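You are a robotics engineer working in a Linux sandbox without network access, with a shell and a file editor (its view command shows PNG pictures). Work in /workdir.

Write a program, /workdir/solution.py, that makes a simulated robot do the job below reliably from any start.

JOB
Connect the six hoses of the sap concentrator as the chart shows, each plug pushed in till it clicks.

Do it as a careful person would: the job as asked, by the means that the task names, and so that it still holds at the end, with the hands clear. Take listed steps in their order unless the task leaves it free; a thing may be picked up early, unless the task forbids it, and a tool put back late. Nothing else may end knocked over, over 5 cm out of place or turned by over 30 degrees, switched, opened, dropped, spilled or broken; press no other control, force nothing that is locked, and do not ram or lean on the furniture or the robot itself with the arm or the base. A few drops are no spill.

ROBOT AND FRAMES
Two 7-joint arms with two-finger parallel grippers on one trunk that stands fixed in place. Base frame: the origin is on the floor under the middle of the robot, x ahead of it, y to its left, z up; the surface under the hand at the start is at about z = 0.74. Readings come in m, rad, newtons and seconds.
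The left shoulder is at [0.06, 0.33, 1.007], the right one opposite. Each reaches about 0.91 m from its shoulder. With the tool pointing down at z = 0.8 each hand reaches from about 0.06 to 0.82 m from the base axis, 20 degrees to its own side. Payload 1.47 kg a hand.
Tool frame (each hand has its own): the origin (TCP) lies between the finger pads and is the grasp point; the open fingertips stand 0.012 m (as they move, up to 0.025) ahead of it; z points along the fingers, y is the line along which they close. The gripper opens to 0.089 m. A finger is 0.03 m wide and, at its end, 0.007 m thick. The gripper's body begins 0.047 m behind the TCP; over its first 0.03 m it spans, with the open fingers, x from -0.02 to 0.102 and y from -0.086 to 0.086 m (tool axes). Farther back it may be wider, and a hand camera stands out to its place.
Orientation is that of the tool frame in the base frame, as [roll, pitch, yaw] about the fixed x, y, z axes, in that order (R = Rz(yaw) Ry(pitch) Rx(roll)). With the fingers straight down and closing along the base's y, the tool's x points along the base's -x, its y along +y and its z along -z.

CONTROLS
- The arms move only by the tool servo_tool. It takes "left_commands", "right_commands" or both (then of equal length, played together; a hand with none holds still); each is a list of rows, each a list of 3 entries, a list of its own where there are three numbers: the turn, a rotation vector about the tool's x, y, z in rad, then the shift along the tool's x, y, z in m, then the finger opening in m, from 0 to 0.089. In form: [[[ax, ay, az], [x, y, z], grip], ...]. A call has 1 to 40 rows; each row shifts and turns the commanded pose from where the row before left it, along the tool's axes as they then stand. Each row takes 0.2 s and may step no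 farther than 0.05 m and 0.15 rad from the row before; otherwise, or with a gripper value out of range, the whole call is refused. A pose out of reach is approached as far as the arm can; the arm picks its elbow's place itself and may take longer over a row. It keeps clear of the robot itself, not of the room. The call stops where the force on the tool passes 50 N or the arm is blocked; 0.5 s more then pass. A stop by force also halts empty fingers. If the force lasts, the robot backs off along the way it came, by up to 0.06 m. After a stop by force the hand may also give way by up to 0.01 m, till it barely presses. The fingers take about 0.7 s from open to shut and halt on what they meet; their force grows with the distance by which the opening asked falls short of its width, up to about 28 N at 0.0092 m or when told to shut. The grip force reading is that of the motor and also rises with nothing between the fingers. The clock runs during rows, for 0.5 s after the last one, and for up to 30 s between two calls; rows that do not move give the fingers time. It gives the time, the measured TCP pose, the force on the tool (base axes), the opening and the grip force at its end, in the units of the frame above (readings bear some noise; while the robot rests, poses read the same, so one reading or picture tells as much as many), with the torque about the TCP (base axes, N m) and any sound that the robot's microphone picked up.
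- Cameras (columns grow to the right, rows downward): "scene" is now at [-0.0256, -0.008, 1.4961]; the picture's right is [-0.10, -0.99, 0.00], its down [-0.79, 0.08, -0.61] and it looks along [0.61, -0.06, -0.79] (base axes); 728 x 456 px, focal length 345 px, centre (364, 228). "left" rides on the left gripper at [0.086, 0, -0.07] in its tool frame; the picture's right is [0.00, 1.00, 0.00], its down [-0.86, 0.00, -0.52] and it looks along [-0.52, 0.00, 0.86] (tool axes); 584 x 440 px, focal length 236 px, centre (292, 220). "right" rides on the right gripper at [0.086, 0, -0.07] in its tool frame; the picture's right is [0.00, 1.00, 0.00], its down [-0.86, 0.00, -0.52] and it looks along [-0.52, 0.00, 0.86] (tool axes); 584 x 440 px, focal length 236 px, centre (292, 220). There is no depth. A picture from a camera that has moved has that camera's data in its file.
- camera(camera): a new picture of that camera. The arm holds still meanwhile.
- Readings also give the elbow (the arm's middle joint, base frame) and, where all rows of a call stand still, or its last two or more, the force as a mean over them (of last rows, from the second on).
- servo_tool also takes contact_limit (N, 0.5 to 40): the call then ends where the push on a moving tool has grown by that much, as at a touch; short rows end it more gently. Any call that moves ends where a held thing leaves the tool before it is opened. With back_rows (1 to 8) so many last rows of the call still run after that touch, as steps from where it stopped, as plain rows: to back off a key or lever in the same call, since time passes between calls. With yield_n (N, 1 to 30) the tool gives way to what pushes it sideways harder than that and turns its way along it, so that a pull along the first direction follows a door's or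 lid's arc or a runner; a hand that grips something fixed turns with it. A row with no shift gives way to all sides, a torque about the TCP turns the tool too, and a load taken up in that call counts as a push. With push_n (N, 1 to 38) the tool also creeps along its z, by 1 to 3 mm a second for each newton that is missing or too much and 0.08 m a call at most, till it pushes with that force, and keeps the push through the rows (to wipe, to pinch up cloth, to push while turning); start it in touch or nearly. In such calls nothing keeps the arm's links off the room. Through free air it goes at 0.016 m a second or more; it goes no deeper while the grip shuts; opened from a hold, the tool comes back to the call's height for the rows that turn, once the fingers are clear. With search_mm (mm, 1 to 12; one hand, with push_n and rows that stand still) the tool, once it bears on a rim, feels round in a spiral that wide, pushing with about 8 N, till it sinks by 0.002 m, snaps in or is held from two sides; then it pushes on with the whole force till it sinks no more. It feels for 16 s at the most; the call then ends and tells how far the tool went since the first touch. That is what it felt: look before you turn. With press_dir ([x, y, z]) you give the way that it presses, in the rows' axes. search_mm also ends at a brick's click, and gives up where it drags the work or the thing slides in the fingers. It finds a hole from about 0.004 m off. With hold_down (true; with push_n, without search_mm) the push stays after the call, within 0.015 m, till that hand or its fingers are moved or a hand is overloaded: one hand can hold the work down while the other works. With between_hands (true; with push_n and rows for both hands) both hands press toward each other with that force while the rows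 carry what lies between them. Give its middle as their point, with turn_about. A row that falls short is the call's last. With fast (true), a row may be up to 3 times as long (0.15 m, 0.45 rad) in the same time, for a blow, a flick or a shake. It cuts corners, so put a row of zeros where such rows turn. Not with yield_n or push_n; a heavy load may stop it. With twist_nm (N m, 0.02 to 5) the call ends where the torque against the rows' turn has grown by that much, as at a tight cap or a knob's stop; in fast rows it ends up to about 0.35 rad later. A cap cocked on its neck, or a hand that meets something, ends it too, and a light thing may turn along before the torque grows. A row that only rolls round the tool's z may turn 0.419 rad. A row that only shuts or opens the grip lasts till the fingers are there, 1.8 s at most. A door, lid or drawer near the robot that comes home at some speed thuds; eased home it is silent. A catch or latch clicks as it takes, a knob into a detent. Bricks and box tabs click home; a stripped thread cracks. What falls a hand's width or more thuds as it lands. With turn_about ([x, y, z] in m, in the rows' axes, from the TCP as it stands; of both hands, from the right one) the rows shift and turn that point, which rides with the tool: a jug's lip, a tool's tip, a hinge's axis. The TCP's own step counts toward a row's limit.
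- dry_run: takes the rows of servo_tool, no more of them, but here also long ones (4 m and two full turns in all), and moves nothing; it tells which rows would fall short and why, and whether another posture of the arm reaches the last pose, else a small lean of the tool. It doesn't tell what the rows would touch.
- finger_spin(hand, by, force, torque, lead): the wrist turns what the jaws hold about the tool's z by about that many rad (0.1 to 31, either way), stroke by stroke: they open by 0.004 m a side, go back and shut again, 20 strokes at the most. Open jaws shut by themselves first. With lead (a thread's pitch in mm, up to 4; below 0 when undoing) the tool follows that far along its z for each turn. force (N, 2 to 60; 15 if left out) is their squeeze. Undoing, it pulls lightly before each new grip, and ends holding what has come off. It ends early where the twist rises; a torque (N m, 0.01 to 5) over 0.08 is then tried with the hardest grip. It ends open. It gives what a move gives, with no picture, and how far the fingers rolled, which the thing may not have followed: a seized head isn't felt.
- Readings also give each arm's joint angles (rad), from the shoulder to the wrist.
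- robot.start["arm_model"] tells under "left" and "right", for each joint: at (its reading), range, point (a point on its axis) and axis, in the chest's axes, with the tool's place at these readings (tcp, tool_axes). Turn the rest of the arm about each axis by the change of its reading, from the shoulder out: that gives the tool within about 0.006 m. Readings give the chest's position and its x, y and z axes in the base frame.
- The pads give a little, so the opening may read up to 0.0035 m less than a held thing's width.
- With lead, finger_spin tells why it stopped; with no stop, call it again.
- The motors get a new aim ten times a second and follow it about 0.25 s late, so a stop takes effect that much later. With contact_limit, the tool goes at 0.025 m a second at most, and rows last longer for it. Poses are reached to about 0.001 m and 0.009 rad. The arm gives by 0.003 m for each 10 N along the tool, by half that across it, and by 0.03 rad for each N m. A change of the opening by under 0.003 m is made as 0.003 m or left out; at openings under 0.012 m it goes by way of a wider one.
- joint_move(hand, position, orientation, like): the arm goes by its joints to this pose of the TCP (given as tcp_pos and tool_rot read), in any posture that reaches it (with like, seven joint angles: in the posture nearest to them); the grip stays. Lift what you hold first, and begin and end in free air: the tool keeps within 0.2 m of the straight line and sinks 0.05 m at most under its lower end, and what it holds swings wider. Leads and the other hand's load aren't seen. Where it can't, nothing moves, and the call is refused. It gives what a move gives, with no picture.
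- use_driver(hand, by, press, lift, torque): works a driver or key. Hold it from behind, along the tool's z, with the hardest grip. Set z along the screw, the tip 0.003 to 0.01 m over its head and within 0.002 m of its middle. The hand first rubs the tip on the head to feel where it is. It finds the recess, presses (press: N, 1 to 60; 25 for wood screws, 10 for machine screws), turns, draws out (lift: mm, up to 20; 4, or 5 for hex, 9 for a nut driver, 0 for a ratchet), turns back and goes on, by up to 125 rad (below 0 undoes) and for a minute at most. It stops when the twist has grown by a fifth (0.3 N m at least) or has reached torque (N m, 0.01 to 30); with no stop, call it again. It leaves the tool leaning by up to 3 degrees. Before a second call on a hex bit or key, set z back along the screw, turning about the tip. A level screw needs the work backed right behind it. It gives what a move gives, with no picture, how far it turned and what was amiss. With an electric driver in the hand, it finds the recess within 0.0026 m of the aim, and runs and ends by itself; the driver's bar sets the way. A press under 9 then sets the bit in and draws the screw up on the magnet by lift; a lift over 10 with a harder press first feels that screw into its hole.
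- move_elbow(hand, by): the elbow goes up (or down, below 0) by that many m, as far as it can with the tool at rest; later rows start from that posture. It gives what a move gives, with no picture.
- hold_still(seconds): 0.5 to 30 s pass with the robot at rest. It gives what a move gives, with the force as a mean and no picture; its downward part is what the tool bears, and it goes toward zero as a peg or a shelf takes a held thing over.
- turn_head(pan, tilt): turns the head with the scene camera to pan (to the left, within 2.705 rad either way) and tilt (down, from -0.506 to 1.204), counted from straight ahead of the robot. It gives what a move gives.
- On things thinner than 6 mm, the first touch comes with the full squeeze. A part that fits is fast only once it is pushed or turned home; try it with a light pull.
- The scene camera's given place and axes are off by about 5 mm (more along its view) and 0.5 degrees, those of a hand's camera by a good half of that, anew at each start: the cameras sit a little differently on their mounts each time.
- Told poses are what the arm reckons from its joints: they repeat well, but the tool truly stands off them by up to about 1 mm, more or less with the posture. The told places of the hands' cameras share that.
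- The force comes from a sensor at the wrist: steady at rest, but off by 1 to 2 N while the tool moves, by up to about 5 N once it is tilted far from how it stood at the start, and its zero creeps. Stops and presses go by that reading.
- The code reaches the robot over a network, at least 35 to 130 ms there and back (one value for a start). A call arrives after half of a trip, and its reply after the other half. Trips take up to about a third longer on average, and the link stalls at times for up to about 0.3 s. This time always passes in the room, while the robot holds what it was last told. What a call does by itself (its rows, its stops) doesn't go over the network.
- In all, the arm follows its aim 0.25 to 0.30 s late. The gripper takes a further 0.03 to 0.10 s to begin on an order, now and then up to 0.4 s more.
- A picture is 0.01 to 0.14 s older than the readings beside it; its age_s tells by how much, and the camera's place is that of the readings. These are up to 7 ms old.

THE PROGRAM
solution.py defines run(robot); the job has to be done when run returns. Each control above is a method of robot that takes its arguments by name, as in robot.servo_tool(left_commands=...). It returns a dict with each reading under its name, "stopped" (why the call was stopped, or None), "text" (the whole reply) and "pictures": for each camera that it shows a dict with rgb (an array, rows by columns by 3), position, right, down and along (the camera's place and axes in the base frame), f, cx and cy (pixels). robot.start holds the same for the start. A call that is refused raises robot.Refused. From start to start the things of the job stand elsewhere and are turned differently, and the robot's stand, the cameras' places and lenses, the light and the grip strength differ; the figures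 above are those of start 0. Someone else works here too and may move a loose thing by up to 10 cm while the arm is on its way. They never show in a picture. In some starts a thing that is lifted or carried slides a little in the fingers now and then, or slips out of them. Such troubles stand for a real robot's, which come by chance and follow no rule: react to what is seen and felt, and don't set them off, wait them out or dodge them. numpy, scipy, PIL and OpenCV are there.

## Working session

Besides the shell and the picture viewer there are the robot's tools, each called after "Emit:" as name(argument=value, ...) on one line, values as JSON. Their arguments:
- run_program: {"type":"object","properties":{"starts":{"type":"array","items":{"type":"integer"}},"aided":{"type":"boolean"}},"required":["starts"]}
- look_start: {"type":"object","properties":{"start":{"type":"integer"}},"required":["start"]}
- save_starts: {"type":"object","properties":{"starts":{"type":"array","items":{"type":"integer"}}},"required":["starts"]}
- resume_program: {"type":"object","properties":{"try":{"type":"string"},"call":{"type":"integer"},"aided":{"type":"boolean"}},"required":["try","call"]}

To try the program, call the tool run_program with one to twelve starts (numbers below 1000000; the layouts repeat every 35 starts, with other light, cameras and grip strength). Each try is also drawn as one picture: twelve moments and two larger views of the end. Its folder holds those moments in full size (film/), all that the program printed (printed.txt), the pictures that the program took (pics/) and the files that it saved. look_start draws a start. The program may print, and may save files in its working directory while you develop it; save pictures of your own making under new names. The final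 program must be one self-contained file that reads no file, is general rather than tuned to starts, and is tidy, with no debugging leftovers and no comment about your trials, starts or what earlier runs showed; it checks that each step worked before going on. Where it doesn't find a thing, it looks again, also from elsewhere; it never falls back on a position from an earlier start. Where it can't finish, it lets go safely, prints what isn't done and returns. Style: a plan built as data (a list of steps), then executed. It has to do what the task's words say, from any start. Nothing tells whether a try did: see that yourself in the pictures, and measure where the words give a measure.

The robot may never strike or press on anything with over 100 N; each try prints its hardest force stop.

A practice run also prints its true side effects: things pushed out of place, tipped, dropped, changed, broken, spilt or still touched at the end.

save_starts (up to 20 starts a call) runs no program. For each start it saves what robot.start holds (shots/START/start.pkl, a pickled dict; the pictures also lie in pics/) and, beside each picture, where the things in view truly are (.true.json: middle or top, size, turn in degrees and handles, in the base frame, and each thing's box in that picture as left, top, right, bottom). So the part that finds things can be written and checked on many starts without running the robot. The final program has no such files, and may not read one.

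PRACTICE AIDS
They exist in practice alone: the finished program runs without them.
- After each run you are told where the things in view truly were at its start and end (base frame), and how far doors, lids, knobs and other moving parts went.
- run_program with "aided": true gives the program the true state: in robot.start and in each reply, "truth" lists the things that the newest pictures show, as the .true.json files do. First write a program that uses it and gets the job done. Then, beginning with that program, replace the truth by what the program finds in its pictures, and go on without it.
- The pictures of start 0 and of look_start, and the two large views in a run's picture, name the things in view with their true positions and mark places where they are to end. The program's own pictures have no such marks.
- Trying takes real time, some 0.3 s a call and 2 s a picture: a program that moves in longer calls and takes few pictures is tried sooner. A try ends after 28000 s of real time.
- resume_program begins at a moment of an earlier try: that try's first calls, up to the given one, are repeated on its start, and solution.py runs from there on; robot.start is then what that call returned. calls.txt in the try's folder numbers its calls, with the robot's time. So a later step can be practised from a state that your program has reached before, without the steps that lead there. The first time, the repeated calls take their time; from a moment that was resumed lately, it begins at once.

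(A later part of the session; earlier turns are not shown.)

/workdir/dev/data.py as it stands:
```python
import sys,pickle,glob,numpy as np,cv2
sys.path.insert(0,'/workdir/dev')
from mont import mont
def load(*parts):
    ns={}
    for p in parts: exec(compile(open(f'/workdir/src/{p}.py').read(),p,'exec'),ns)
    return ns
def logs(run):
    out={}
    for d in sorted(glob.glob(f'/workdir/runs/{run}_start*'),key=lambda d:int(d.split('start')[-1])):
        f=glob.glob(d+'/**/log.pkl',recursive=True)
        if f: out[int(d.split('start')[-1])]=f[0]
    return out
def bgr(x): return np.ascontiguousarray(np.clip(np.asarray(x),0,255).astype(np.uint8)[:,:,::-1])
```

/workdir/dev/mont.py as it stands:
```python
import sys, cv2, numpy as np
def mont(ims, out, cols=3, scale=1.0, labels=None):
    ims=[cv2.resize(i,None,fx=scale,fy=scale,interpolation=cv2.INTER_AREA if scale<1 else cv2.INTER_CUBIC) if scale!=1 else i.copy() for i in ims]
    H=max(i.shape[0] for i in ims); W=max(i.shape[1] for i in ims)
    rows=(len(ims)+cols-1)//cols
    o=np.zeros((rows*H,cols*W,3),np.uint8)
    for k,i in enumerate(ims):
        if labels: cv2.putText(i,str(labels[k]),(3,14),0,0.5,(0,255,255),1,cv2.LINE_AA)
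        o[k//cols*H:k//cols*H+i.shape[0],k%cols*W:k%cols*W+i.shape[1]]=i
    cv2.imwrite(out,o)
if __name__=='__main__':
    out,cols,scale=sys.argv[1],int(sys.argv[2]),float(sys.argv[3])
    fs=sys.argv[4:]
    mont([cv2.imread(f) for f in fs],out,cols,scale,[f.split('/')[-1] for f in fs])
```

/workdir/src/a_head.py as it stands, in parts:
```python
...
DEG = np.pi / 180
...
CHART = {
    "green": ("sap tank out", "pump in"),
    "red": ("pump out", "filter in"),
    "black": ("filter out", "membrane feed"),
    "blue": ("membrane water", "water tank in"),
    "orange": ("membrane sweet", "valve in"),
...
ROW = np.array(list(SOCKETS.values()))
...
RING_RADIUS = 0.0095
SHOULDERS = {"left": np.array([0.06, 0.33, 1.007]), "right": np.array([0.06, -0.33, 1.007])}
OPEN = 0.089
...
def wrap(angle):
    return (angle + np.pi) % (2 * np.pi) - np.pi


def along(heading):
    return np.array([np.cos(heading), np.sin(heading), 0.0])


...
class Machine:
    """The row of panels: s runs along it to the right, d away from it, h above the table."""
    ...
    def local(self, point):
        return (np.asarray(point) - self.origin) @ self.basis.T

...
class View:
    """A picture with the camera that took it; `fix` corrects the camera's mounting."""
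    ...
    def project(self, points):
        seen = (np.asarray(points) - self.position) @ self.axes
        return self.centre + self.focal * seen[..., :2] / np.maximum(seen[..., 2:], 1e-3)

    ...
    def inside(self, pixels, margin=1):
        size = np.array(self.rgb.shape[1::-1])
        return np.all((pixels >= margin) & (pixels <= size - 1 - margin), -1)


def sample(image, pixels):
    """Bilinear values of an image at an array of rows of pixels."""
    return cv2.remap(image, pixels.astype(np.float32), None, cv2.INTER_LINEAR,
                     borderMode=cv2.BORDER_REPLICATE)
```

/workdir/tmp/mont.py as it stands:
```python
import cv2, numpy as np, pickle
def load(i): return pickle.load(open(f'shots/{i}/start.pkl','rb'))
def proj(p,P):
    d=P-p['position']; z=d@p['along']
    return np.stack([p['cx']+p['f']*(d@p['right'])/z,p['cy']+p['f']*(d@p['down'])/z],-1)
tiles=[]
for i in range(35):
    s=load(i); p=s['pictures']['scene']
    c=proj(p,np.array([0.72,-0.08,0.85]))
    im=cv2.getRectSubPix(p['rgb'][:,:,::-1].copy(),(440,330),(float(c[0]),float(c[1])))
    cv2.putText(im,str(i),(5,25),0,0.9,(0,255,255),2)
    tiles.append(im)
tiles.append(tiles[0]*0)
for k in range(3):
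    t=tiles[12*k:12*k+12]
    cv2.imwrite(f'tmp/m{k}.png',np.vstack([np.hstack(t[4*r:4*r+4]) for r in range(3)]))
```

View /workdir/tmp/m0.png

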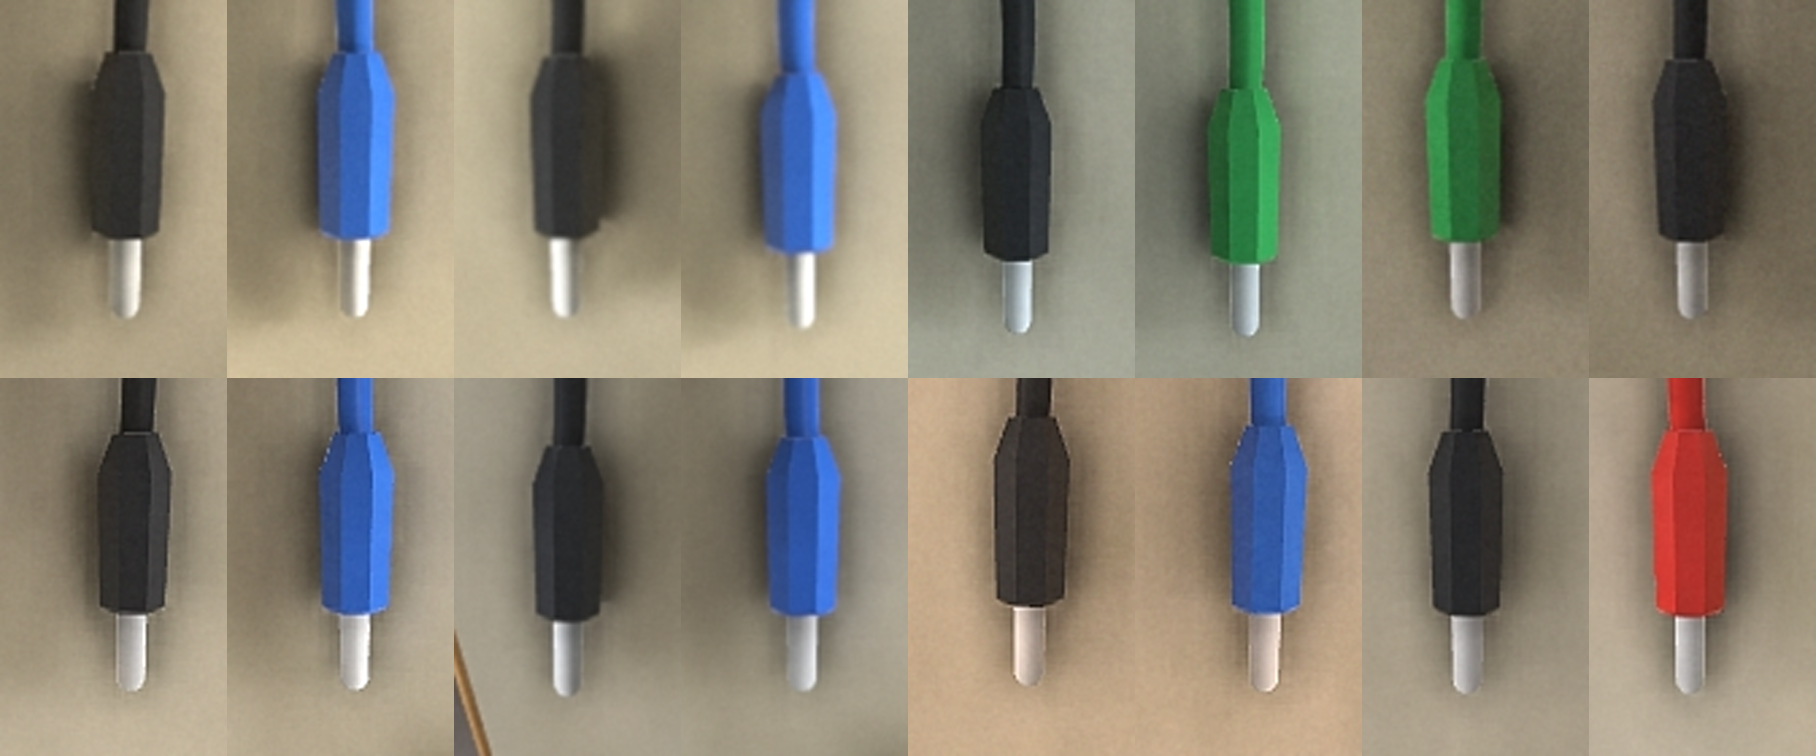

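```bash
cd /workdir; python3 - <<'E'
s=open('src/a_head.py').read()
s=s.replace('''SHOULDERS =''','''# A plug along its axis, from the front of its body: the pin lies ahead, the taper behind.
PIN_LENGTH, PIN_RADIUS = 0.015, 0.003
BODY_LENGTH, BODY_RADIUS = 0.025, 0.007
PLUG_LENGTH, TAPER_RADIUS = 0.032, 0.0049
HOSE_LENGTH, HOSE_RADIUS = 0.335, 0.0035
HUES = {"red": 1 * DEG, "orange": 27 * DEG, "yellow": 55 * DEG, "green": 142 * DEG, "blue": -136 * DEG}
SHOULDERS =''')
open('src/a_head.py','w').write(s)
E
cat > src/d_hoses.py <<'E'

# ---------------------------------------------------------------- finding the hoses

CLEAR_ROWS = 0.1      # the fingers show below this slope under the hand camera's axis


def unhidden(view, pixels):
    return view.inside(pixels) & (pixels[..., 1] < view.centre[1] + CLEAR_ROWS * view.focal)


def likeness(ratio, colour):
    """From 0 to 1, how much pixels look like a hose; `ratio` is their colour over the table's."""
    red, green, blue = np.moveaxis(ratio, -1, 0)
    light = ratio.mean(-1)
    chroma = (red - (green + blue) / 2 + 0.866j * (green - blue)) / (light + 0.03)
    if colour == "black":
        return np.clip((0.56 - light) / 0.24, 0, 1) * np.clip((0.6 - np.abs(chroma)) / 0.2, 0, 1)
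    leeway = 16 * DEG if colour in ("red", "orange", "yellow") else 30 * DEG
    hue = np.clip((leeway - np.abs(wrap(np.angle(chroma) - HUES[colour]))) / (6 * DEG), 0, 1)
    return hue * np.clip((np.abs(chroma) - 0.15) / 0.6, 0, 1)


def paleness(ratio):
    """From 0 to 1, how much pixels look like a plug's grey pin."""
    red, green, blue = np.moveaxis(ratio, -1, 0)
    return np.clip((blue / (red + 0.03) - 1.03) / 0.15, 0, 1) * np.clip((red / (blue + 0.03) - 0.5) / 0.15, 0, 1) \
        * np.clip((green - 0.55) / 0.2, 0, 1)


def table_edges(machine, views):
    """The table's left, right and front edge in the machine's frame: where the light drops."""
    def drop(view, s, d, places):
        pixels = view.project(machine.point(s, d))
        light = np.median(np.log(sample(view.rgb, pixels).mean(2) + 5), axis=1)
        seen = view.inside(pixels).all(1)
        slope = ndimage.gaussian_filter1d(light, 3, order=1) * ndimage.binary_erosion(seen, iterations=5)
        return places[slope.argmin()]

    out, across = np.arange(0.03, 0.3, 0.001), np.linspace(0.03, 0.15, 40)[None]
    left, right, front = -0.07 - out, ROW[-1] + 0.05 + out, 0.14 + out
    return (drop(views[0], left[:, None], across, left), drop(views[1], right[:, None], across, right),
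            drop(views[0], across, front[:, None], front))


Plug = namedtuple("Plug", "colour front heading pitch")


class TableMap:
    """The table seen from above, put together from hand camera pictures."""

    def __init__(self, machine, edges, views, window, cell):
        self.machine, self.cell = machine, cell
        self.corner = np.array([window[0], window[2]])
        self.s, self.d = np.meshgrid(np.arange(window[0], window[1], cell), np.arange(window[2], window[3], cell))
        left, right, front = edges
        behind = (self.d < 0.003) & (self.s > -0.09) & (self.s < ROW[-1] + 0.075)
        self.table = (self.s > left + 0.005) & (self.s < right - 0.005) & (self.d < front - 0.005) & ~behind
        points = machine.point(self.s, self.d, 0.006)
        ratio, total = np.zeros(points.shape), np.zeros(self.s.shape)
        for view in views:
            pixels = view.project(points)
            seen = self.table & unhidden(view, pixels)
            if seen.any():
                colours = sample(view.rgb, pixels)
                view.table_colour = np.median(colours[seen], 0) + 1
                weight = seen * (0.3 / np.linalg.norm(points - view.position, axis=2)) ** 24
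                ratio += colours / view.table_colour * weight[..., None]
                total += weight
        self.seen = total > 0
        self.ratio = np.where(self.seen[..., None], ratio / np.maximum(total, 1e-30)[..., None], 1.0).astype(np.float32)
        self.likeness = {colour: likeness(self.ratio, colour).astype(np.float32) for colour in CHART}
        self.pale = paleness(self.ratio).astype(np.float32)
        self.masks = {colour: self.without_specks(like > 0.45) for colour, like in self.likeness.items()}
        self.plugs = {colour: self.find_plugs(colour) for colour in CHART}

    def without_specks(self, mask):
        size = int(0.0035 / self.cell)
        labels, _ = ndimage.label(cv2.morphologyEx(mask.astype(np.uint8), cv2.MORPH_OPEN, np.ones((size, size))))
        large = np.bincount(labels.ravel()) * self.cell ** 2 > 0.00007
        return large[labels] & (labels > 0)

    def cells(self, points):
        return (self.machine.local(points)[..., :2] - self.corner) / self.cell

    def places(self, cells):
        s, d = np.moveaxis(np.asarray(cells) * self.cell + self.corner, -1, 0)
        return self.machine.point(s, d)

    def patch(self, image, points, headings, ahead, aside):
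        """The image over a rectangle at each point, turned by its heading: one row per point."""
        x, y = (part.ravel() for part in np.meshgrid(ahead, aside))
        cos, sin = np.cos(headings)[:, None], np.sin(headings)[:, None]
        offsets = np.stack([cos * x - sin * y, sin * x + cos * y, 0 * cos * x], -1)
        return sample(image.astype(np.float32), self.cells(np.reshape(points, (-1, 1, 3)) + offsets))

    def plug_scores(self, colour, fronts, headings):
        def mean(image, first, last, aside):
            return self.patch(image, fronts, headings, np.linspace(first, last, 6), aside).mean(1)

        like = self.likeness[colour]
        sides = [mean(like, -0.023, -0.002, [y, 1.2 * y]) for y in (-0.0047, 0.0047)]
        flanks = [mean(like, -0.023, 0.0, [y, 1.25 * y]) for y in (-0.0105, 0.0105)]
        return (0.5 * np.minimum(*sides) + 0.5 * np.mean(sides, 0) - 0.25 * (np.mean(flanks, 0) + np.minimum(*flanks))
                + 0.3 * mean(like, -0.004, -0.001, [-0.005, 0.0, 0.005])
                - 0.8 * mean(like, 0.002, 0.012, [-0.005, 0.0, 0.005])
                + 0.3 * mean(self.pale, 0.003, 0.012, [-0.001, 0.001])
                + 0.2 * mean(like, -0.045, -0.03, [-0.001, 0.001]))

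    def find_plugs(self, colour):
        """Plugs of this colour lying on the table, the clearest first."""
        thick = cv2.GaussianBlur(self.likeness[colour], (0, 0), 0.006 / self.cell)
        size = int(0.02 / self.cell) | 1
        rows, columns = np.nonzero((thick == cv2.dilate(thick, np.ones((size, size)))) & (thick > 0.45))
        found = []
        for index in np.argsort(-thick[rows, columns])[:10]:
            middle = self.places([columns[index], rows[index]])
            turns, ahead = (part.ravel() for part in np.meshgrid(np.arange(36) * 10 * DEG, np.arange(3, 12) * 0.002))
            tries = np.c_[middle[0] + ahead * np.cos(turns), middle[1] + ahead * np.sin(turns), turns]
            for scale in (0.0, 1.0, 0.5, 0.25):
                if scale:
                    nudges = np.array(list(itertools.product(range(-2, 3), repeat=3)))
                    tries = best + nudges * scale * [0.0012, 0.0012, 4 * DEG]
                scores = self.plug_scores(colour, np.c_[tries[:, :2], 0 * tries[:, 0]], tries[:, 2])
                best = tries[scores.argmax()]
            front = np.array([best[0], best[1], self.machine.origin[2] + BODY_RADIUS])
            found.append((scores.max(), Plug(colour, front, best[2], 0.0)))
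        plugs = []
        for score, plug in sorted(found, key=lambda item: -item[0]):
            if score > 0.95 and all(np.linalg.norm(plug.front - other.front) > 0.014 for other in plugs):
                plugs.append(plug)
        self.scores = getattr(self, "scores", {}); self.scores[colour] = sorted((round(float(s), 2) for s, _ in found), reverse=True)
        return plugs[:2]


def plug_axes(heading, pitch):
    return Rotation.from_euler("ZY", [heading, -pitch]).as_matrix()


def outline(view, front, axes, rings, skip):
    """Points on the silhouette of a round, convex part, in its own frame, and their outward normals."""
    angles = np.arange(16) * np.pi / 8
    corners = np.concatenate([np.c_[np.full(16, t), r * np.cos(angles), r * np.sin(angles)] for t, r in rings])
    pixels = view.project(front + corners @ axes.T)
    hull = cv2.convexHull(pixels.astype(np.float32), returnPoints=False).ravel()
    points, normals = [], []
    for a, b in zip(hull, np.roll(hull, -1)):
        run = pixels[b] - pixels[a]
        length = np.linalg.norm(run)
        normal = np.array([run[1], -run[0]]) / (length + 1e-9)
        normal *= np.sign(normal @ (pixels[a] - pixels.mean(0)))
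        count = int(round(length / 1.5))
        for share in (np.arange(count) + 0.5) / max(count, 1):
            point = corners[a] + share * (corners[b] - corners[a])
            if not skip(point):
                points.append(point)
                normals.append(normal)
    return np.reshape(points, (-1, 3)), np.reshape(normals, (-1, 2))


def edge_offsets(image, pixels, normals, span, least):
    """How far out along each normal the image falls most steeply; nan where it does not."""
    steps = np.arange(-span - 1.5, span + 1.6, 0.5)
    profile = sample(image, pixels[:, None] + steps[:, None] * normals[:, None])
    fall = -ndimage.gaussian_filter1d(profile, 1.2, axis=1, order=1, mode="nearest")
    peak = (fall * np.exp(-0.5 * (steps / span) ** 2))[:, 3:-3].argmax(1) + 3
    before, at, after = (fall[np.arange(len(peak)), peak + k] for k in (-1, 0, 1))
    shift = np.clip(0.5 * (before - after) / np.minimum(before - 2 * at + after, -1e-6), -1, 1)
    return np.where(at > least, steps[peak] + 0.5 * shift, np.nan)


def plug_images(view, colour):
    """Two images in which the plug's body and its pin stand out bright."""
    ratio = view.rgb / view.table_colour
    light = ratio.mean(2)
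    body = -0.6 * np.log(light + 0.1) if colour == "black" else likeness(ratio, colour) * (0.5 + 0.7 * light)
    return body.astype(np.float32), np.log(ratio[..., 2] + 0.1).astype(np.float32)


def fit_plug(plug, views):
    """The plug's place in space from its outline in several pictures, or None if that does not fit."""
    parts = [([(0.0, 0.0073), (-BODY_LENGTH, 0.0073), (-PLUG_LENGTH, TAPER_RADIUS)], lambda p: p[0] < 1e-4 - PLUG_LENGTH),
             ([(0.0, PIN_RADIUS), (PIN_LENGTH - 0.003, PIN_RADIUS), (PIN_LENGTH - 0.001, 0.0022), (PIN_LENGTH, 0.0005)],
              lambda p: p[0] < 0.005)]
    images = [plug_images(view, plug.colour) for view in views]
    guess = np.array([*plug.front, plug.heading, plug.pitch, *np.zeros(2 * len(views))])
    spread = np.array([0.01, 0.01, 0.01, 0.3, 0.2, *np.full(2 * len(views), 0.5)])

    def misfit(scaled, edges):
        values = guess + scaled * spread
        axes = plug_axes(*values[3:5])
        errors = [((view.project(values[:3] + points @ axes.T) - pixels) * normals).sum(1) + swell
                  for (view, points, normals, pixels), swell in zip(edges, values[5:])]
        return np.concatenate([*errors, scaled])

    scaled = np.zeros(len(guess))
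    for span in (5.0, 4.0, 3.0, 2.0, 2.0):
        values = guess + scaled * spread
        axes = plug_axes(*values[3:5])
        edges, expected = [], 0
        for view, pair in zip(views, images):
            for (rings, skip), image in zip(parts, pair):
                points, normals = outline(view, values[:3], axes, rings, skip)
                if not len(points):
                    return None
                pixels = view.project(values[:3] + points @ axes.T)
                offsets = edge_offsets(image, pixels, normals, span, 0.02)
                good = np.isfinite(offsets) & unhidden(view, pixels)
                edges.append((view, points[good], normals[good], (pixels + offsets[:, None] * normals)[good]))
                expected += len(points)
        scaled = optimize.least_squares(misfit, scaled, args=(edges,), loss="cauchy", f_scale=0.15 * span).x
    values = guess + scaled * spread
    fit_plug.info = ((np.abs(misfit(scaled, edges)[:-len(guess)]) < 0.8).sum() / expected, values[5:], edges)
    if (np.abs(misfit(scaled, edges)[:-len(guess)]) < 0.8).sum() < 0.55 * expected:
        return None
    return Plug(plug.colour, values[:3], values[3], values[4])

E
cat > tmp/o3.py <<'E'
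import sys,time; sys.path.insert(0,'dev')
from data import *
np.set_printoptions(precision=2,suppress=True,linewidth=200)
g=load('a_head','b_motion','c_machine','d_hoses'); globals().update(g)
cal=pickle.load(open('tmp/cal011.pkl','rb')); ims=[];lab=[]
COL=dict(green=(0,200,0),red=(0,0,255),black=(0,0,0),blue=(255,80,0),orange=(0,140,255),yellow=(0,230,230))
for st,f in logs('011').items():
    L=pickle.load(open(f,'rb')); M=Machine(*cal[st][0])
    V=[View(l['pic'],l['cam'],cal[st][1][l['cam']]) for l in L if l['tag']=='survey']
    E=table_edges(M,V); t=time.time(); T=TableMap(M,E,V,(E[0],E[1],-0.1,E[2]),0.0015)
    err=[]
    for l in L[1:3]:
        for x in l['truth']:
            if 'plug' in x['name']:
                c=x['name'].split()[0]; err.append(min([np.linalg.norm(p.front-0.0085*along(p.heading)-x['centre']) for p in T.plugs[c]]+[0.099]))
    print(st,np.round(E,3),'%.1fs'%(time.time()-t),np.sort(err)[::-1][:4]*1000,{k:v[:3] for k,v in T.scores.items()})
    im=np.full(T.ratio.shape,150,np.uint8); im[~T.seen]=90; im[T.pale>0.5]=255
    for c in CHART:
        im[T.masks[c]]=COL[c]
        for p in T.plugs[c]: cv2.arrowedLine(im,tuple(T.cells(p.front).astype(int)),tuple(T.cells(p.front+0.03*along(p.heading)).astype(int)),(255,0,255),1)
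    ims.append(im);lab.append(st)
mont(ims,'tmp/m0.png',2,1.0,lab)
E
python3 tmp/o3.py
```

```text
0 [-0.22  0.97  0.31] 0.7s [5.63 5.63 2.59 2.59] {'green': [1.53, 1.51], 'red': [1.63, 1.61, 0.79], 'black': [1.23, 1.17], 'blue': [1.72, 1.67, 0.54], 'orange': [1.56, 1.47, 0.56], 'yellow': [1.48, 1.06, 0.58]}
1 [-0.22  0.97  0.31] 0.5s [99.   99.    4.14  4.14] {'green': [1.59, 1.53], 'red': [1.65, 0.6, 0.56], 'black': [1.6, 1.49], 'blue': [1.73, 1.72, 0.56], 'orange': [1.55, 1.51, 0.61], 'yellow': [1.58, 1.57, 0.57]}
4 [-0.22  0.97  0.31] 0.5s [99.   99.    6.07  6.07] {'green': [1.65, 1.57], 'red': [1.74, 1.54, 0.6], 'black': [1.64, 1.58, 0.82], 'blue': [1.74, 1.69, 0.53], 'orange': [1.69, 0.79, 0.59], 'yellow': [1.56, 1.5, 0.71]}
6 [-0.22  0.97  0.31] 0.5s [4.76 4.76 3.85 3.85] {'green': [1.66, 1.53], 'red': [1.72, 1.7, 0.55], 'black': [1.65, 1.44], 'blue': [1.74, 1.67], 'orange': [1.53, 1.1, 0.77], 'yellow': [1.58, 1.45, 0.53]}
9 [-0.22  0.97  0.31] 0.7s [99.   99.    3.55  3.55] {'green': [1.62, 0.49], 'red': [1.71, 1.68, 0.58], 'black': [1.79, 1.64, 0.9], 'blue': [1.73, 1.72, 0.54], 'orange': [1.64, 1.63, 0.84], 'yellow': [1.6, 1.55, 0.57]}
12 [-0.22  0.97  0.25] 0.3s [99. 99. 99. 99.] {'green': [1.39], 'red': [1.57, 1.5, 0.58], 'black': [1.41], 'blue': [1.7], 'orange': [1.53, 1.49, 0.55], 'yellow': [1.47, 1.38, 0.59]}
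16 [-0.22  0.97  0.31] 0.6s [2.5  2.5  2.27 2.27] {'green': [1.61, 1.56, 0.55], 'red': [1.67, 1.66, 0.6], 'black': [1.53, 1.52, 0.71], 'blue': [1.71, 1.71, 0.62], 'orange': [1.6, 1.57, 0.56], 'yellow': [1.65, 1.56, 0.54]}
17 [-0.22  0.97  0.31] 0.6s [99.   99.    2.85  2.85] {'green': [1.58, 1.51], 'red': [1.73, 0.59, 0.54], 'black': [1.64, 1.52], 'blue': [1.73, 1.69, 0.53], 'orange': [1.63, 1.61, 0.53], 'yellow': [1.61, 1.55, 0.71]}
26 [-0.22  0.97  0.31] 0.7s [5.04 5.04 4.16 4.16] {'green': [1.46, 1.35], 'red': [1.73, 1.68, 0.52], 'black': [1.47, 1.47], 'blue': [1.73, 1.68, 0.53], 'orange': [1.52, 1.51, 0.74], 'yellow': [1.56, 1.42, 0.67]}
31 [-0.22  0.97  0.31] 0.6s [4.82 4.82 3.98 3.98] {'green': [1.49, 1.44], 'red': [1.71, 1.67, 0.53], 'black': [1.58, 1.42], 'blue': [1.72, 1.71, 0.5], 'orange': [1.48, 1.47, 0.66], 'yellow': [1.29, 1.2, 0.53]}
33 [-0.22  0.97  0.31] 0.6s [2.9  2.9  2.72 2.72] {'green': [1.37, 1.29], 'red': [1.71, 1.57, 0.53], 'black': [1.59, 1.54], 'blue': [1.72, 1.67, 0.55], 'orange': [1.52, 1.49, 0.51], 'yellow': [1.65, 1.56, 0.7]}
34 [-0.22  0.97  0.31] 0.7s [2.58 2.58 2.23 2.23] {'green': [1.56, 1.47], 'red': [1.69, 1.64, 0.78], 'black': [1.47, 1.45, 0.66], 'blue': [1.73, 1.72, 0.54], 'orange': [1.58, 1.57, 0.64], 'yellow': [1.63, 1.5, 0.64]}
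```

View /workdir/tmp/m0.png

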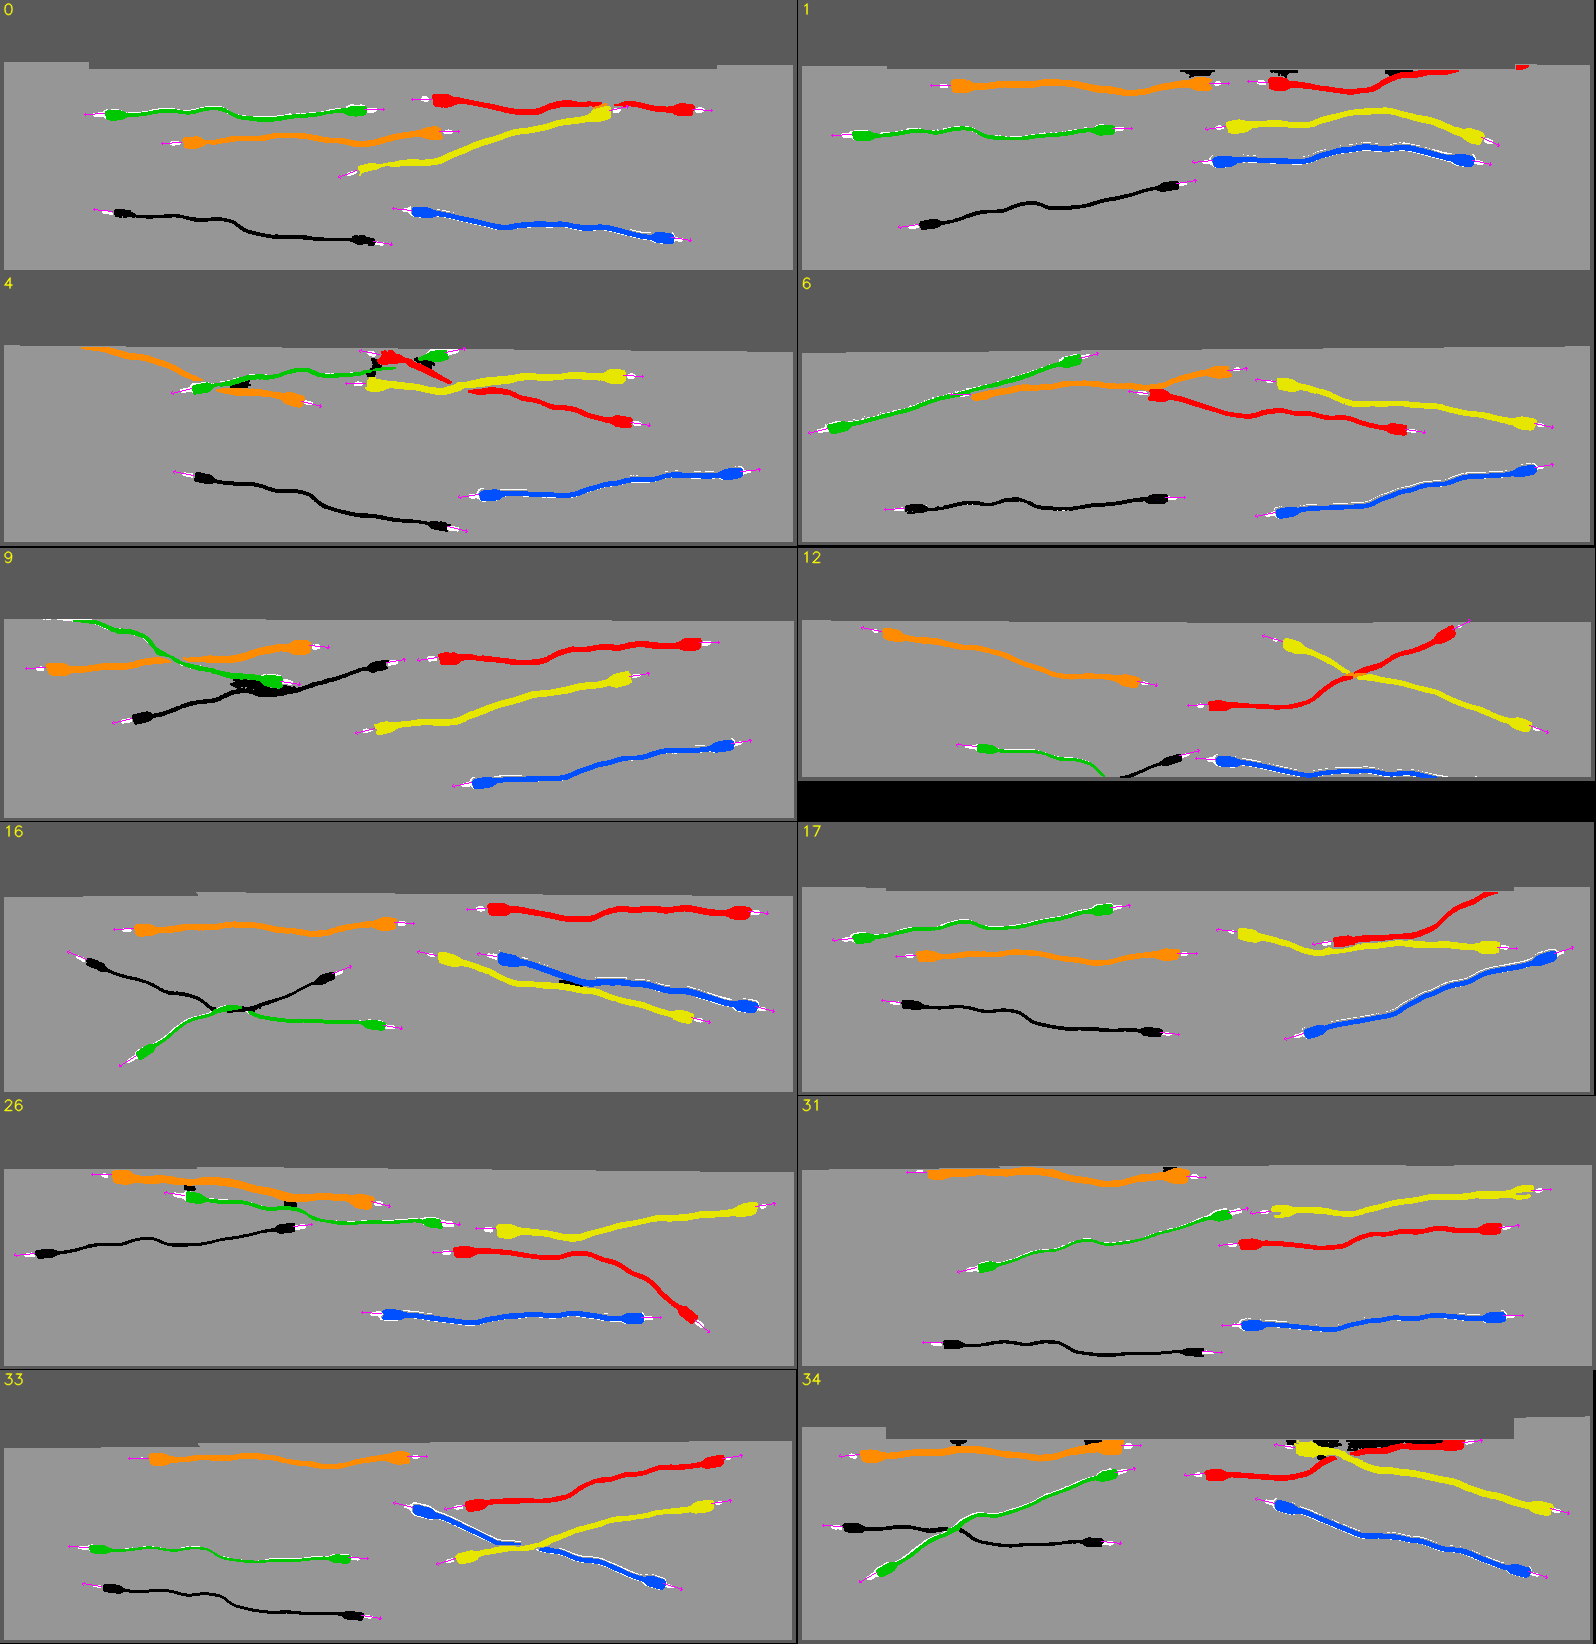

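```bash
cd /workdir; python3 - <<'E'
s=open('src/a_head.py').read()
s=s.replace('''HUES = {"red": 1 * DEG, "orange": 27 * DEG, "yellow": 55 * DEG, "green": 142 * DEG, "blue": -136 * DEG}''',
'''# Hue, its leeway and saturation, all measured against the table's own colour.
TINTS = {"red": (1 * DEG, 16 * DEG, 1.4), "orange": (27 * DEG, 16 * DEG, 1.2), "yellow": (57 * DEG, 19 * DEG, 1.1),
         "green": (142 * DEG, 30 * DEG, 0.9), "blue": (-136 * DEG, 30 * DEG, 1.3)}''')
open('src/a_head.py','w').write(s)
s=open('src/d_hoses.py').read()
s=s.replace('''        return np.clip((0.56 - light) / 0.24, 0, 1) * np.clip((0.6 - np.abs(chroma)) / 0.2, 0, 1)
    leeway = 16 * DEG if colour in ("red", "orange", "yellow") else 30 * DEG
    hue = np.clip((leeway - np.abs(wrap(np.angle(chroma) - HUES[colour]))) / (6 * DEG), 0, 1)
    return hue * np.clip((np.abs(chroma) - 0.15) / 0.6, 0, 1)''','''        return np.clip((0.56 - light) / 0.24, 0, 1) * np.clip((0.6 - np.abs(chroma)) / 0.2, 0, 1)
    hue, leeway, saturation = TINTS[colour]
    match = np.clip((leeway - np.abs(wrap(np.angle(chroma) - hue))) / (6 * DEG), 0, 1)
    return match * np.clip((np.abs(chroma) / saturation - 0.2) / 0.55, 0, 1)''')
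s=s.replace('''        light = np.median(np.log(sample(view.rgb, pixels).mean(2) + 5), axis=1)
        seen''','''        light = ndimage.grey_closing(np.median(np.log(sample(view.rgb, pixels).mean(2) + 5), axis=1), 30)
        seen''').replace("np.linspace(0.03, 0.15, 40)[None]","np.linspace(0.0, 0.25, 60)[None]")
open('src/d_hoses.py','w').write(s)
E
cat > tmp/o4.py <<'E'
import sys,time; sys.path.insert(0,'dev')
from data import *
np.set_printoptions(precision=2,suppress=True,linewidth=200)
g=load('a_head','b_motion','c_machine','d_hoses'); g['CLEAR_ROWS']=0.3; globals().update(g)
cal=pickle.load(open('tmp/cal011.pkl','rb')); ims=[];lab=[];R=[]
for st,f in logs('011').items():
    if st==26: continue
    L=pickle.load(open(f,'rb')); M=Machine(*cal[st][0]); E=(-0.218,0.97,0.308)
    for l1,l2 in zip(L,L[1:]):
        if not l1['tag'].startswith('look1'): continue
        V=[View(l['pic'],l['cam'],cal[st][1][l['cam']]) for l in (l1,l2)]; c=l1['tag'].split()[1]
        tr=min([t for t in l1['truth'] if t['name']==c+' hose plug'],key=lambda t:np.linalg.norm(t['centre']-V[0].position))
        s,d,_=M.local(tr['centre']); W=(s-0.12,s+0.12,d-0.12,d+0.12)
        TableMap(M,E,V[1:],W,0.003 if 0 else 0.001); T=TableMap(M,E,V[:1],W,0.0008)
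        if not T.plugs[c]: print(st,c,'none',T.scores[c]); continue
        p0=T.plugs[c][0]; t=time.time(); p=fit_plug(p0,V); q,sw,edges=fit_plug.info
        if p is None: print(st,c,'nofit',q); continue
        A=plug_axes(p.heading,p.pitch); e=(p.front-0.0085*A[:,0]-tr['centre'])@A*1000; R.append([*e,p.pitch/DEG])
        print(st,l1['cam'][0],c[:5],'sc',T.scores[c][0],'e0',((p0.front-0.0085*A[:,0]-tr['centre'])@A*1000)[:2],'e',e,'pitch %.1f'%(p.pitch/DEG),tr['tilt'],'q %.2f'%q,sw,'%.1fs'%(time.time()-t))
        if len(ims)<16:
            for v in V:
                o=(v.project(p.front-0.0085*A[:,0])-[25,55]).astype(int); o=np.maximum(o,0); im=cv2.resize(bgr(v.rgb[o[1]:o[1]+110,o[0]:o[0]+50]),None,fx=4,fy=4,interpolation=cv2.INTER_CUBIC)
                for vv,pts,nn,px in edges:
                    if vv is v:
                        for a in px: cv2.circle(im,tuple(((a-o+0.5)*4).astype(int)),1,(0,255,255),-1)
                        for a in v.project(p.front+pts@A.T): cv2.circle(im,tuple(((a-o+0.5)*4).astype(int)),1,(255,0,255),-1)
                ims.append(im)
print(np.mean(R,0),np.std(R,0))
mont(ims,'tmp/m0.png',8)
E
python3 tmp/o4.py
```

```text
0 black nofit 0.4834710743801653
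0 l blue sc 1.7 e0 [0.78 1.07] e [-0.09  0.49 -2.29] pitch 11.3 90 q 0.67 [ 0.37 -0.17  0.1   0.19] 0.2s
0 black nofit 0.5126050420168067
0 r blue sc 1.74 e0 [-0.04  0.64] e [-1.46 -0.19  0.51] pitch -8.4 90 q 0.76 [ 0.04  1.   -0.24  1.38] 0.2s
1 l black sc 1.7 e0 [-0.56  0.5 ] e [-0.73 -0.53 -2.32] pitch 12.8 90 q 0.80 [-0.23  0.59 -0.07 -0.02] 0.1s
1 l green sc 1.76 e0 [-0.93  0.33] e [ 0.03 -0.42 -2.4 ] pitch 11.2 90 q 0.75 [-0.28  0.65 -0.59  0.21] 0.1s
1 r green sc 1.7 e0 [-1.29 -1.44] e [-0.87 -0.3  -3.13] pitch 12.1 90 q 0.71 [-0.18  0.68 -0.29  0.53] 0.1s
1 r black sc 1.54 e0 [-0.37 -1.48] e [-0.73 -0.72 -2.62] pitch 11.2 90 q 0.67 [-0.39  0.69 -0.36  0.71] 0.1s
4 l black sc 1.61 e0 [-1.12  1.35] e [-0.82  0.23 -2.49] pitch 11.7 90 q 0.81 [-0.18  0.6   0.01  0.31] 0.1s
4 l blue sc 1.76 e0 [0.19 0.12] e [ 0.22 -0.63 -3.3 ] pitch 11.5 90 q 0.80 [-0.13  0.41 -0.2   0.65] 0.1s
4 r black sc 1.56 e0 [-2.38 -0.02] e [-1.1   0.87 -3.93] pitch 12.2 90 q 0.72 [-0.11  0.88 -0.16  0.6 ] 0.1s
4 r blue sc 1.78 e0 [-1.24  1.18] e [-0.97  0.32 -3.69] pitch 11.6 90 q 0.83 [ 0.09  0.64 -0.01  0.71] 0.1s
6 l black sc 1.64 e0 [-1.39  0.79] e [-0.74  1.53 -2.47] pitch 8.2 90 q 0.70 [-0.12  0.62 -1.2   0.07] 0.1s
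6 l blue sc 1.75 e0 [-2.04  2.75] e [-1.94  2.04 -1.34] pitch 8.4 90 q 0.73 [-0.52  0.79 -1.12  0.62] 0.2s
6 r black sc 1.72 e0 [-1.22 -0.17] e [-1.62  0.55 -3.18] pitch 11.7 90 q 0.80 [-0.11  0.63 -0.03  0.43] 0.1s
6 r red sc 1.73 e0 [-1.06 -1.  ] e [-1.27 -0.3  -3.82] pitch 12.5 90 q 0.78 [-0.09  0.52 -0.15  0.06] 0.1s
9 l black sc 1.66 e0 [-2.15  0.22] e [-1.03 -0.88 -1.71] pitch 11.1 90 q 0.76 [-0.21  0.61  0.02  0.5 ] 0.2s
9 l blue sc 1.68 e0 [-1.46  1.49] e [-1.08  0.15 -1.76] pitch 11.6 90 q 0.79 [-0.12  0.66 -0.12  0.45] 0.2s
9 r blue sc 1.62 e0 [-1.14  0.89] e [-0.56 -0.05 -1.88] pitch 11.4 90 q 0.76 [-0.14  0.01 -0.22 -0.09] 0.2s
9 r blue sc 1.75 e0 [-0.98 -0.86] e [-0.82 -0.56 -2.31] pitch 14.9 90 q 0.72 [ 0.43 -1.66 -0.01 -1.64] 0.4s
12 l red sc 1.72 e0 [-1.72  1.  ] e [-1.72  0.31 -3.19] pitch 12.6 90 q 0.71 [-0.13  0.78 -0.61  0.18] 0.2s
12 l blue sc 1.78 e0 [-0.75  1.34] e [-1.4   0.81 -2.72] pitch 12.1 90 q 0.80 [ 0.1   0.8  -0.19  0.3 ] 0.2s
12 r green sc 1.77 e0 [-0.99  0.14] e [-0.32 -0.3  -3.43] pitch 15.2 90 q 0.70 [-0.04 -1.24 -0.64 -1.01] 0.2s
12 r blue sc 1.8 e0 [-1.81  1.21] e [-1.77  0.97 -2.46] pitch 12.0 90 q 0.81 [0.19 0.89 0.02 0.8 ] 0.1s
16 l black sc 1.55 e0 [-1.09  1.87] e [-0.94  1.33 -1.85] pitch 11.8 90 q 0.69 [-0.28 -0.01 -0.79 -0.53] 0.1s
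16 l green sc 1.78 e0 [-1.46  0.42] e [-0.78 -0.16 -3.18] pitch 8.3 86 q 0.76 [-0.15  0.8  -1.06  0.51] 0.1s
16 r black sc 1.55 e0 [-3.11 -1.19] e [-2.22 -0.35 -2.34] pitch 8.0 86 q 0.62 [-0.52  0.15  0.31  0.16] 0.2s
16 r blue sc 1.77 e0 [-2.71 -0.04] e [-1.85 -0.01 -2.96] pitch 13.6 90 q 0.75 [ 0.11 -1.44 -0.04 -1.07] 0.2s
17 l black sc 1.67 e0 [-2.35  0.44] e [-1.76 -0.02 -3.4 ] pitch 10.7 90 q 0.79 [-0.22  0.56 -0.02  0.73] 0.1s
17 l orang sc 1.73 e0 [-2.1   0.01] e [-2.19 -0.26 -3.38] pitch 10.7 90 q 0.73 [ 0.04  0.5  -0.38  0.39] 0.1s
17 r orang sc 1.76 e0 [-1.8  -0.02] e [-1.44  0.67 -2.64] pitch 10.6 90 q 0.66 [-0.2   0.61  0.37  0.91] 0.2s
17 r black sc 1.69 e0 [-0.3 -0.1] e [-0.67  0.79 -3.18] pitch 11.5 90 q 0.77 [-0.18  0.43  0.03  0.57] 0.1s
31 l black sc 1.63 e0 [-1.57 -1.29] e [-0.78 -0.92 -3.25] pitch 14.8 90 q 0.70 [-0.39  0.71 -0.53  0.2 ] 0.2s
31 l black sc 1.71 e0 [-2.02 -0.7 ] e [-1.6  -0.92 -2.79] pitch 12.0 90 q 0.75 [-0.42  1.01 -0.29  0.69] 0.1s
31 r blue sc 1.76 e0 [-0.65  1.23] e [-1.08  0.3  -2.3 ] pitch 11.0 90 q 0.78 [-0.16  0.72 -0.14  0.85] 0.2s
31 r red sc 1.75 e0 [ 0.28 -1.1 ] e [ 0.45 -0.07 -4.06] pitch 13.1 90 q 0.76 [ 0.11  0.6  -0.01  0.64] 0.1s
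33 l black sc 1.76 e0 [-1.52 -0.23] e [-0.96  0.1  -3.59] pitch 10.9 90 q 0.77 [-0.48  0.48 -0.44  0.66] 0.1s
33 l blue sc 1.77 e0 [-1.57  0.75] e [-2.99  0.41 -0.96] pitch -8.7 90 q 0.80 [-0.54  0.9  -0.67  0.63] 0.1s
33 r red sc 1.77 e0 [-1.94  1.45] e [-1.55  0.95 -2.37] pitch 12.7 90 q 0.74 [-0.35  0.39 -1.07 -0.41] 0.1s
33 r green sc 1.75 e0 [-1.7  -0.74] e [-0.56 -0.7  -3.59] pitch 12.9 90 q 0.78 [-0.34  0.28 -0.15  0.38] 0.1s
34 l green sc 1.75 e0 [-1.76  0.83] e [-0.88  0.27 -2.1 ] pitch 10.6 90 q 0.76 [-0.26  0.75 -0.98  0.43] 0.2s
34 l black sc 1.58 e0 [-3.12  1.49] e [-1.64  0.7  -1.82] pitch 12.5 90 q 0.70 [-0.46  0.61 -1.09 -0.03] 0.1s
34 r black sc 1.45 e0 [-0.49 -0.52] e [-0.65  0.5  -2.18] pitch 10.8 90 q 0.72 [-0.08  0.67 -0.02  0.66] 0.1s
34 r blue sc 1.75 e0 [-0.98  0.89] e [-1.38  0.2  -1.86] pitch 11.3 90 q 0.82 [0.01 0.47 0.01 0.56] 0.1s
[-1.1   0.15 -2.61 10.67] [0.67 0.67 0.87 4.57]
```

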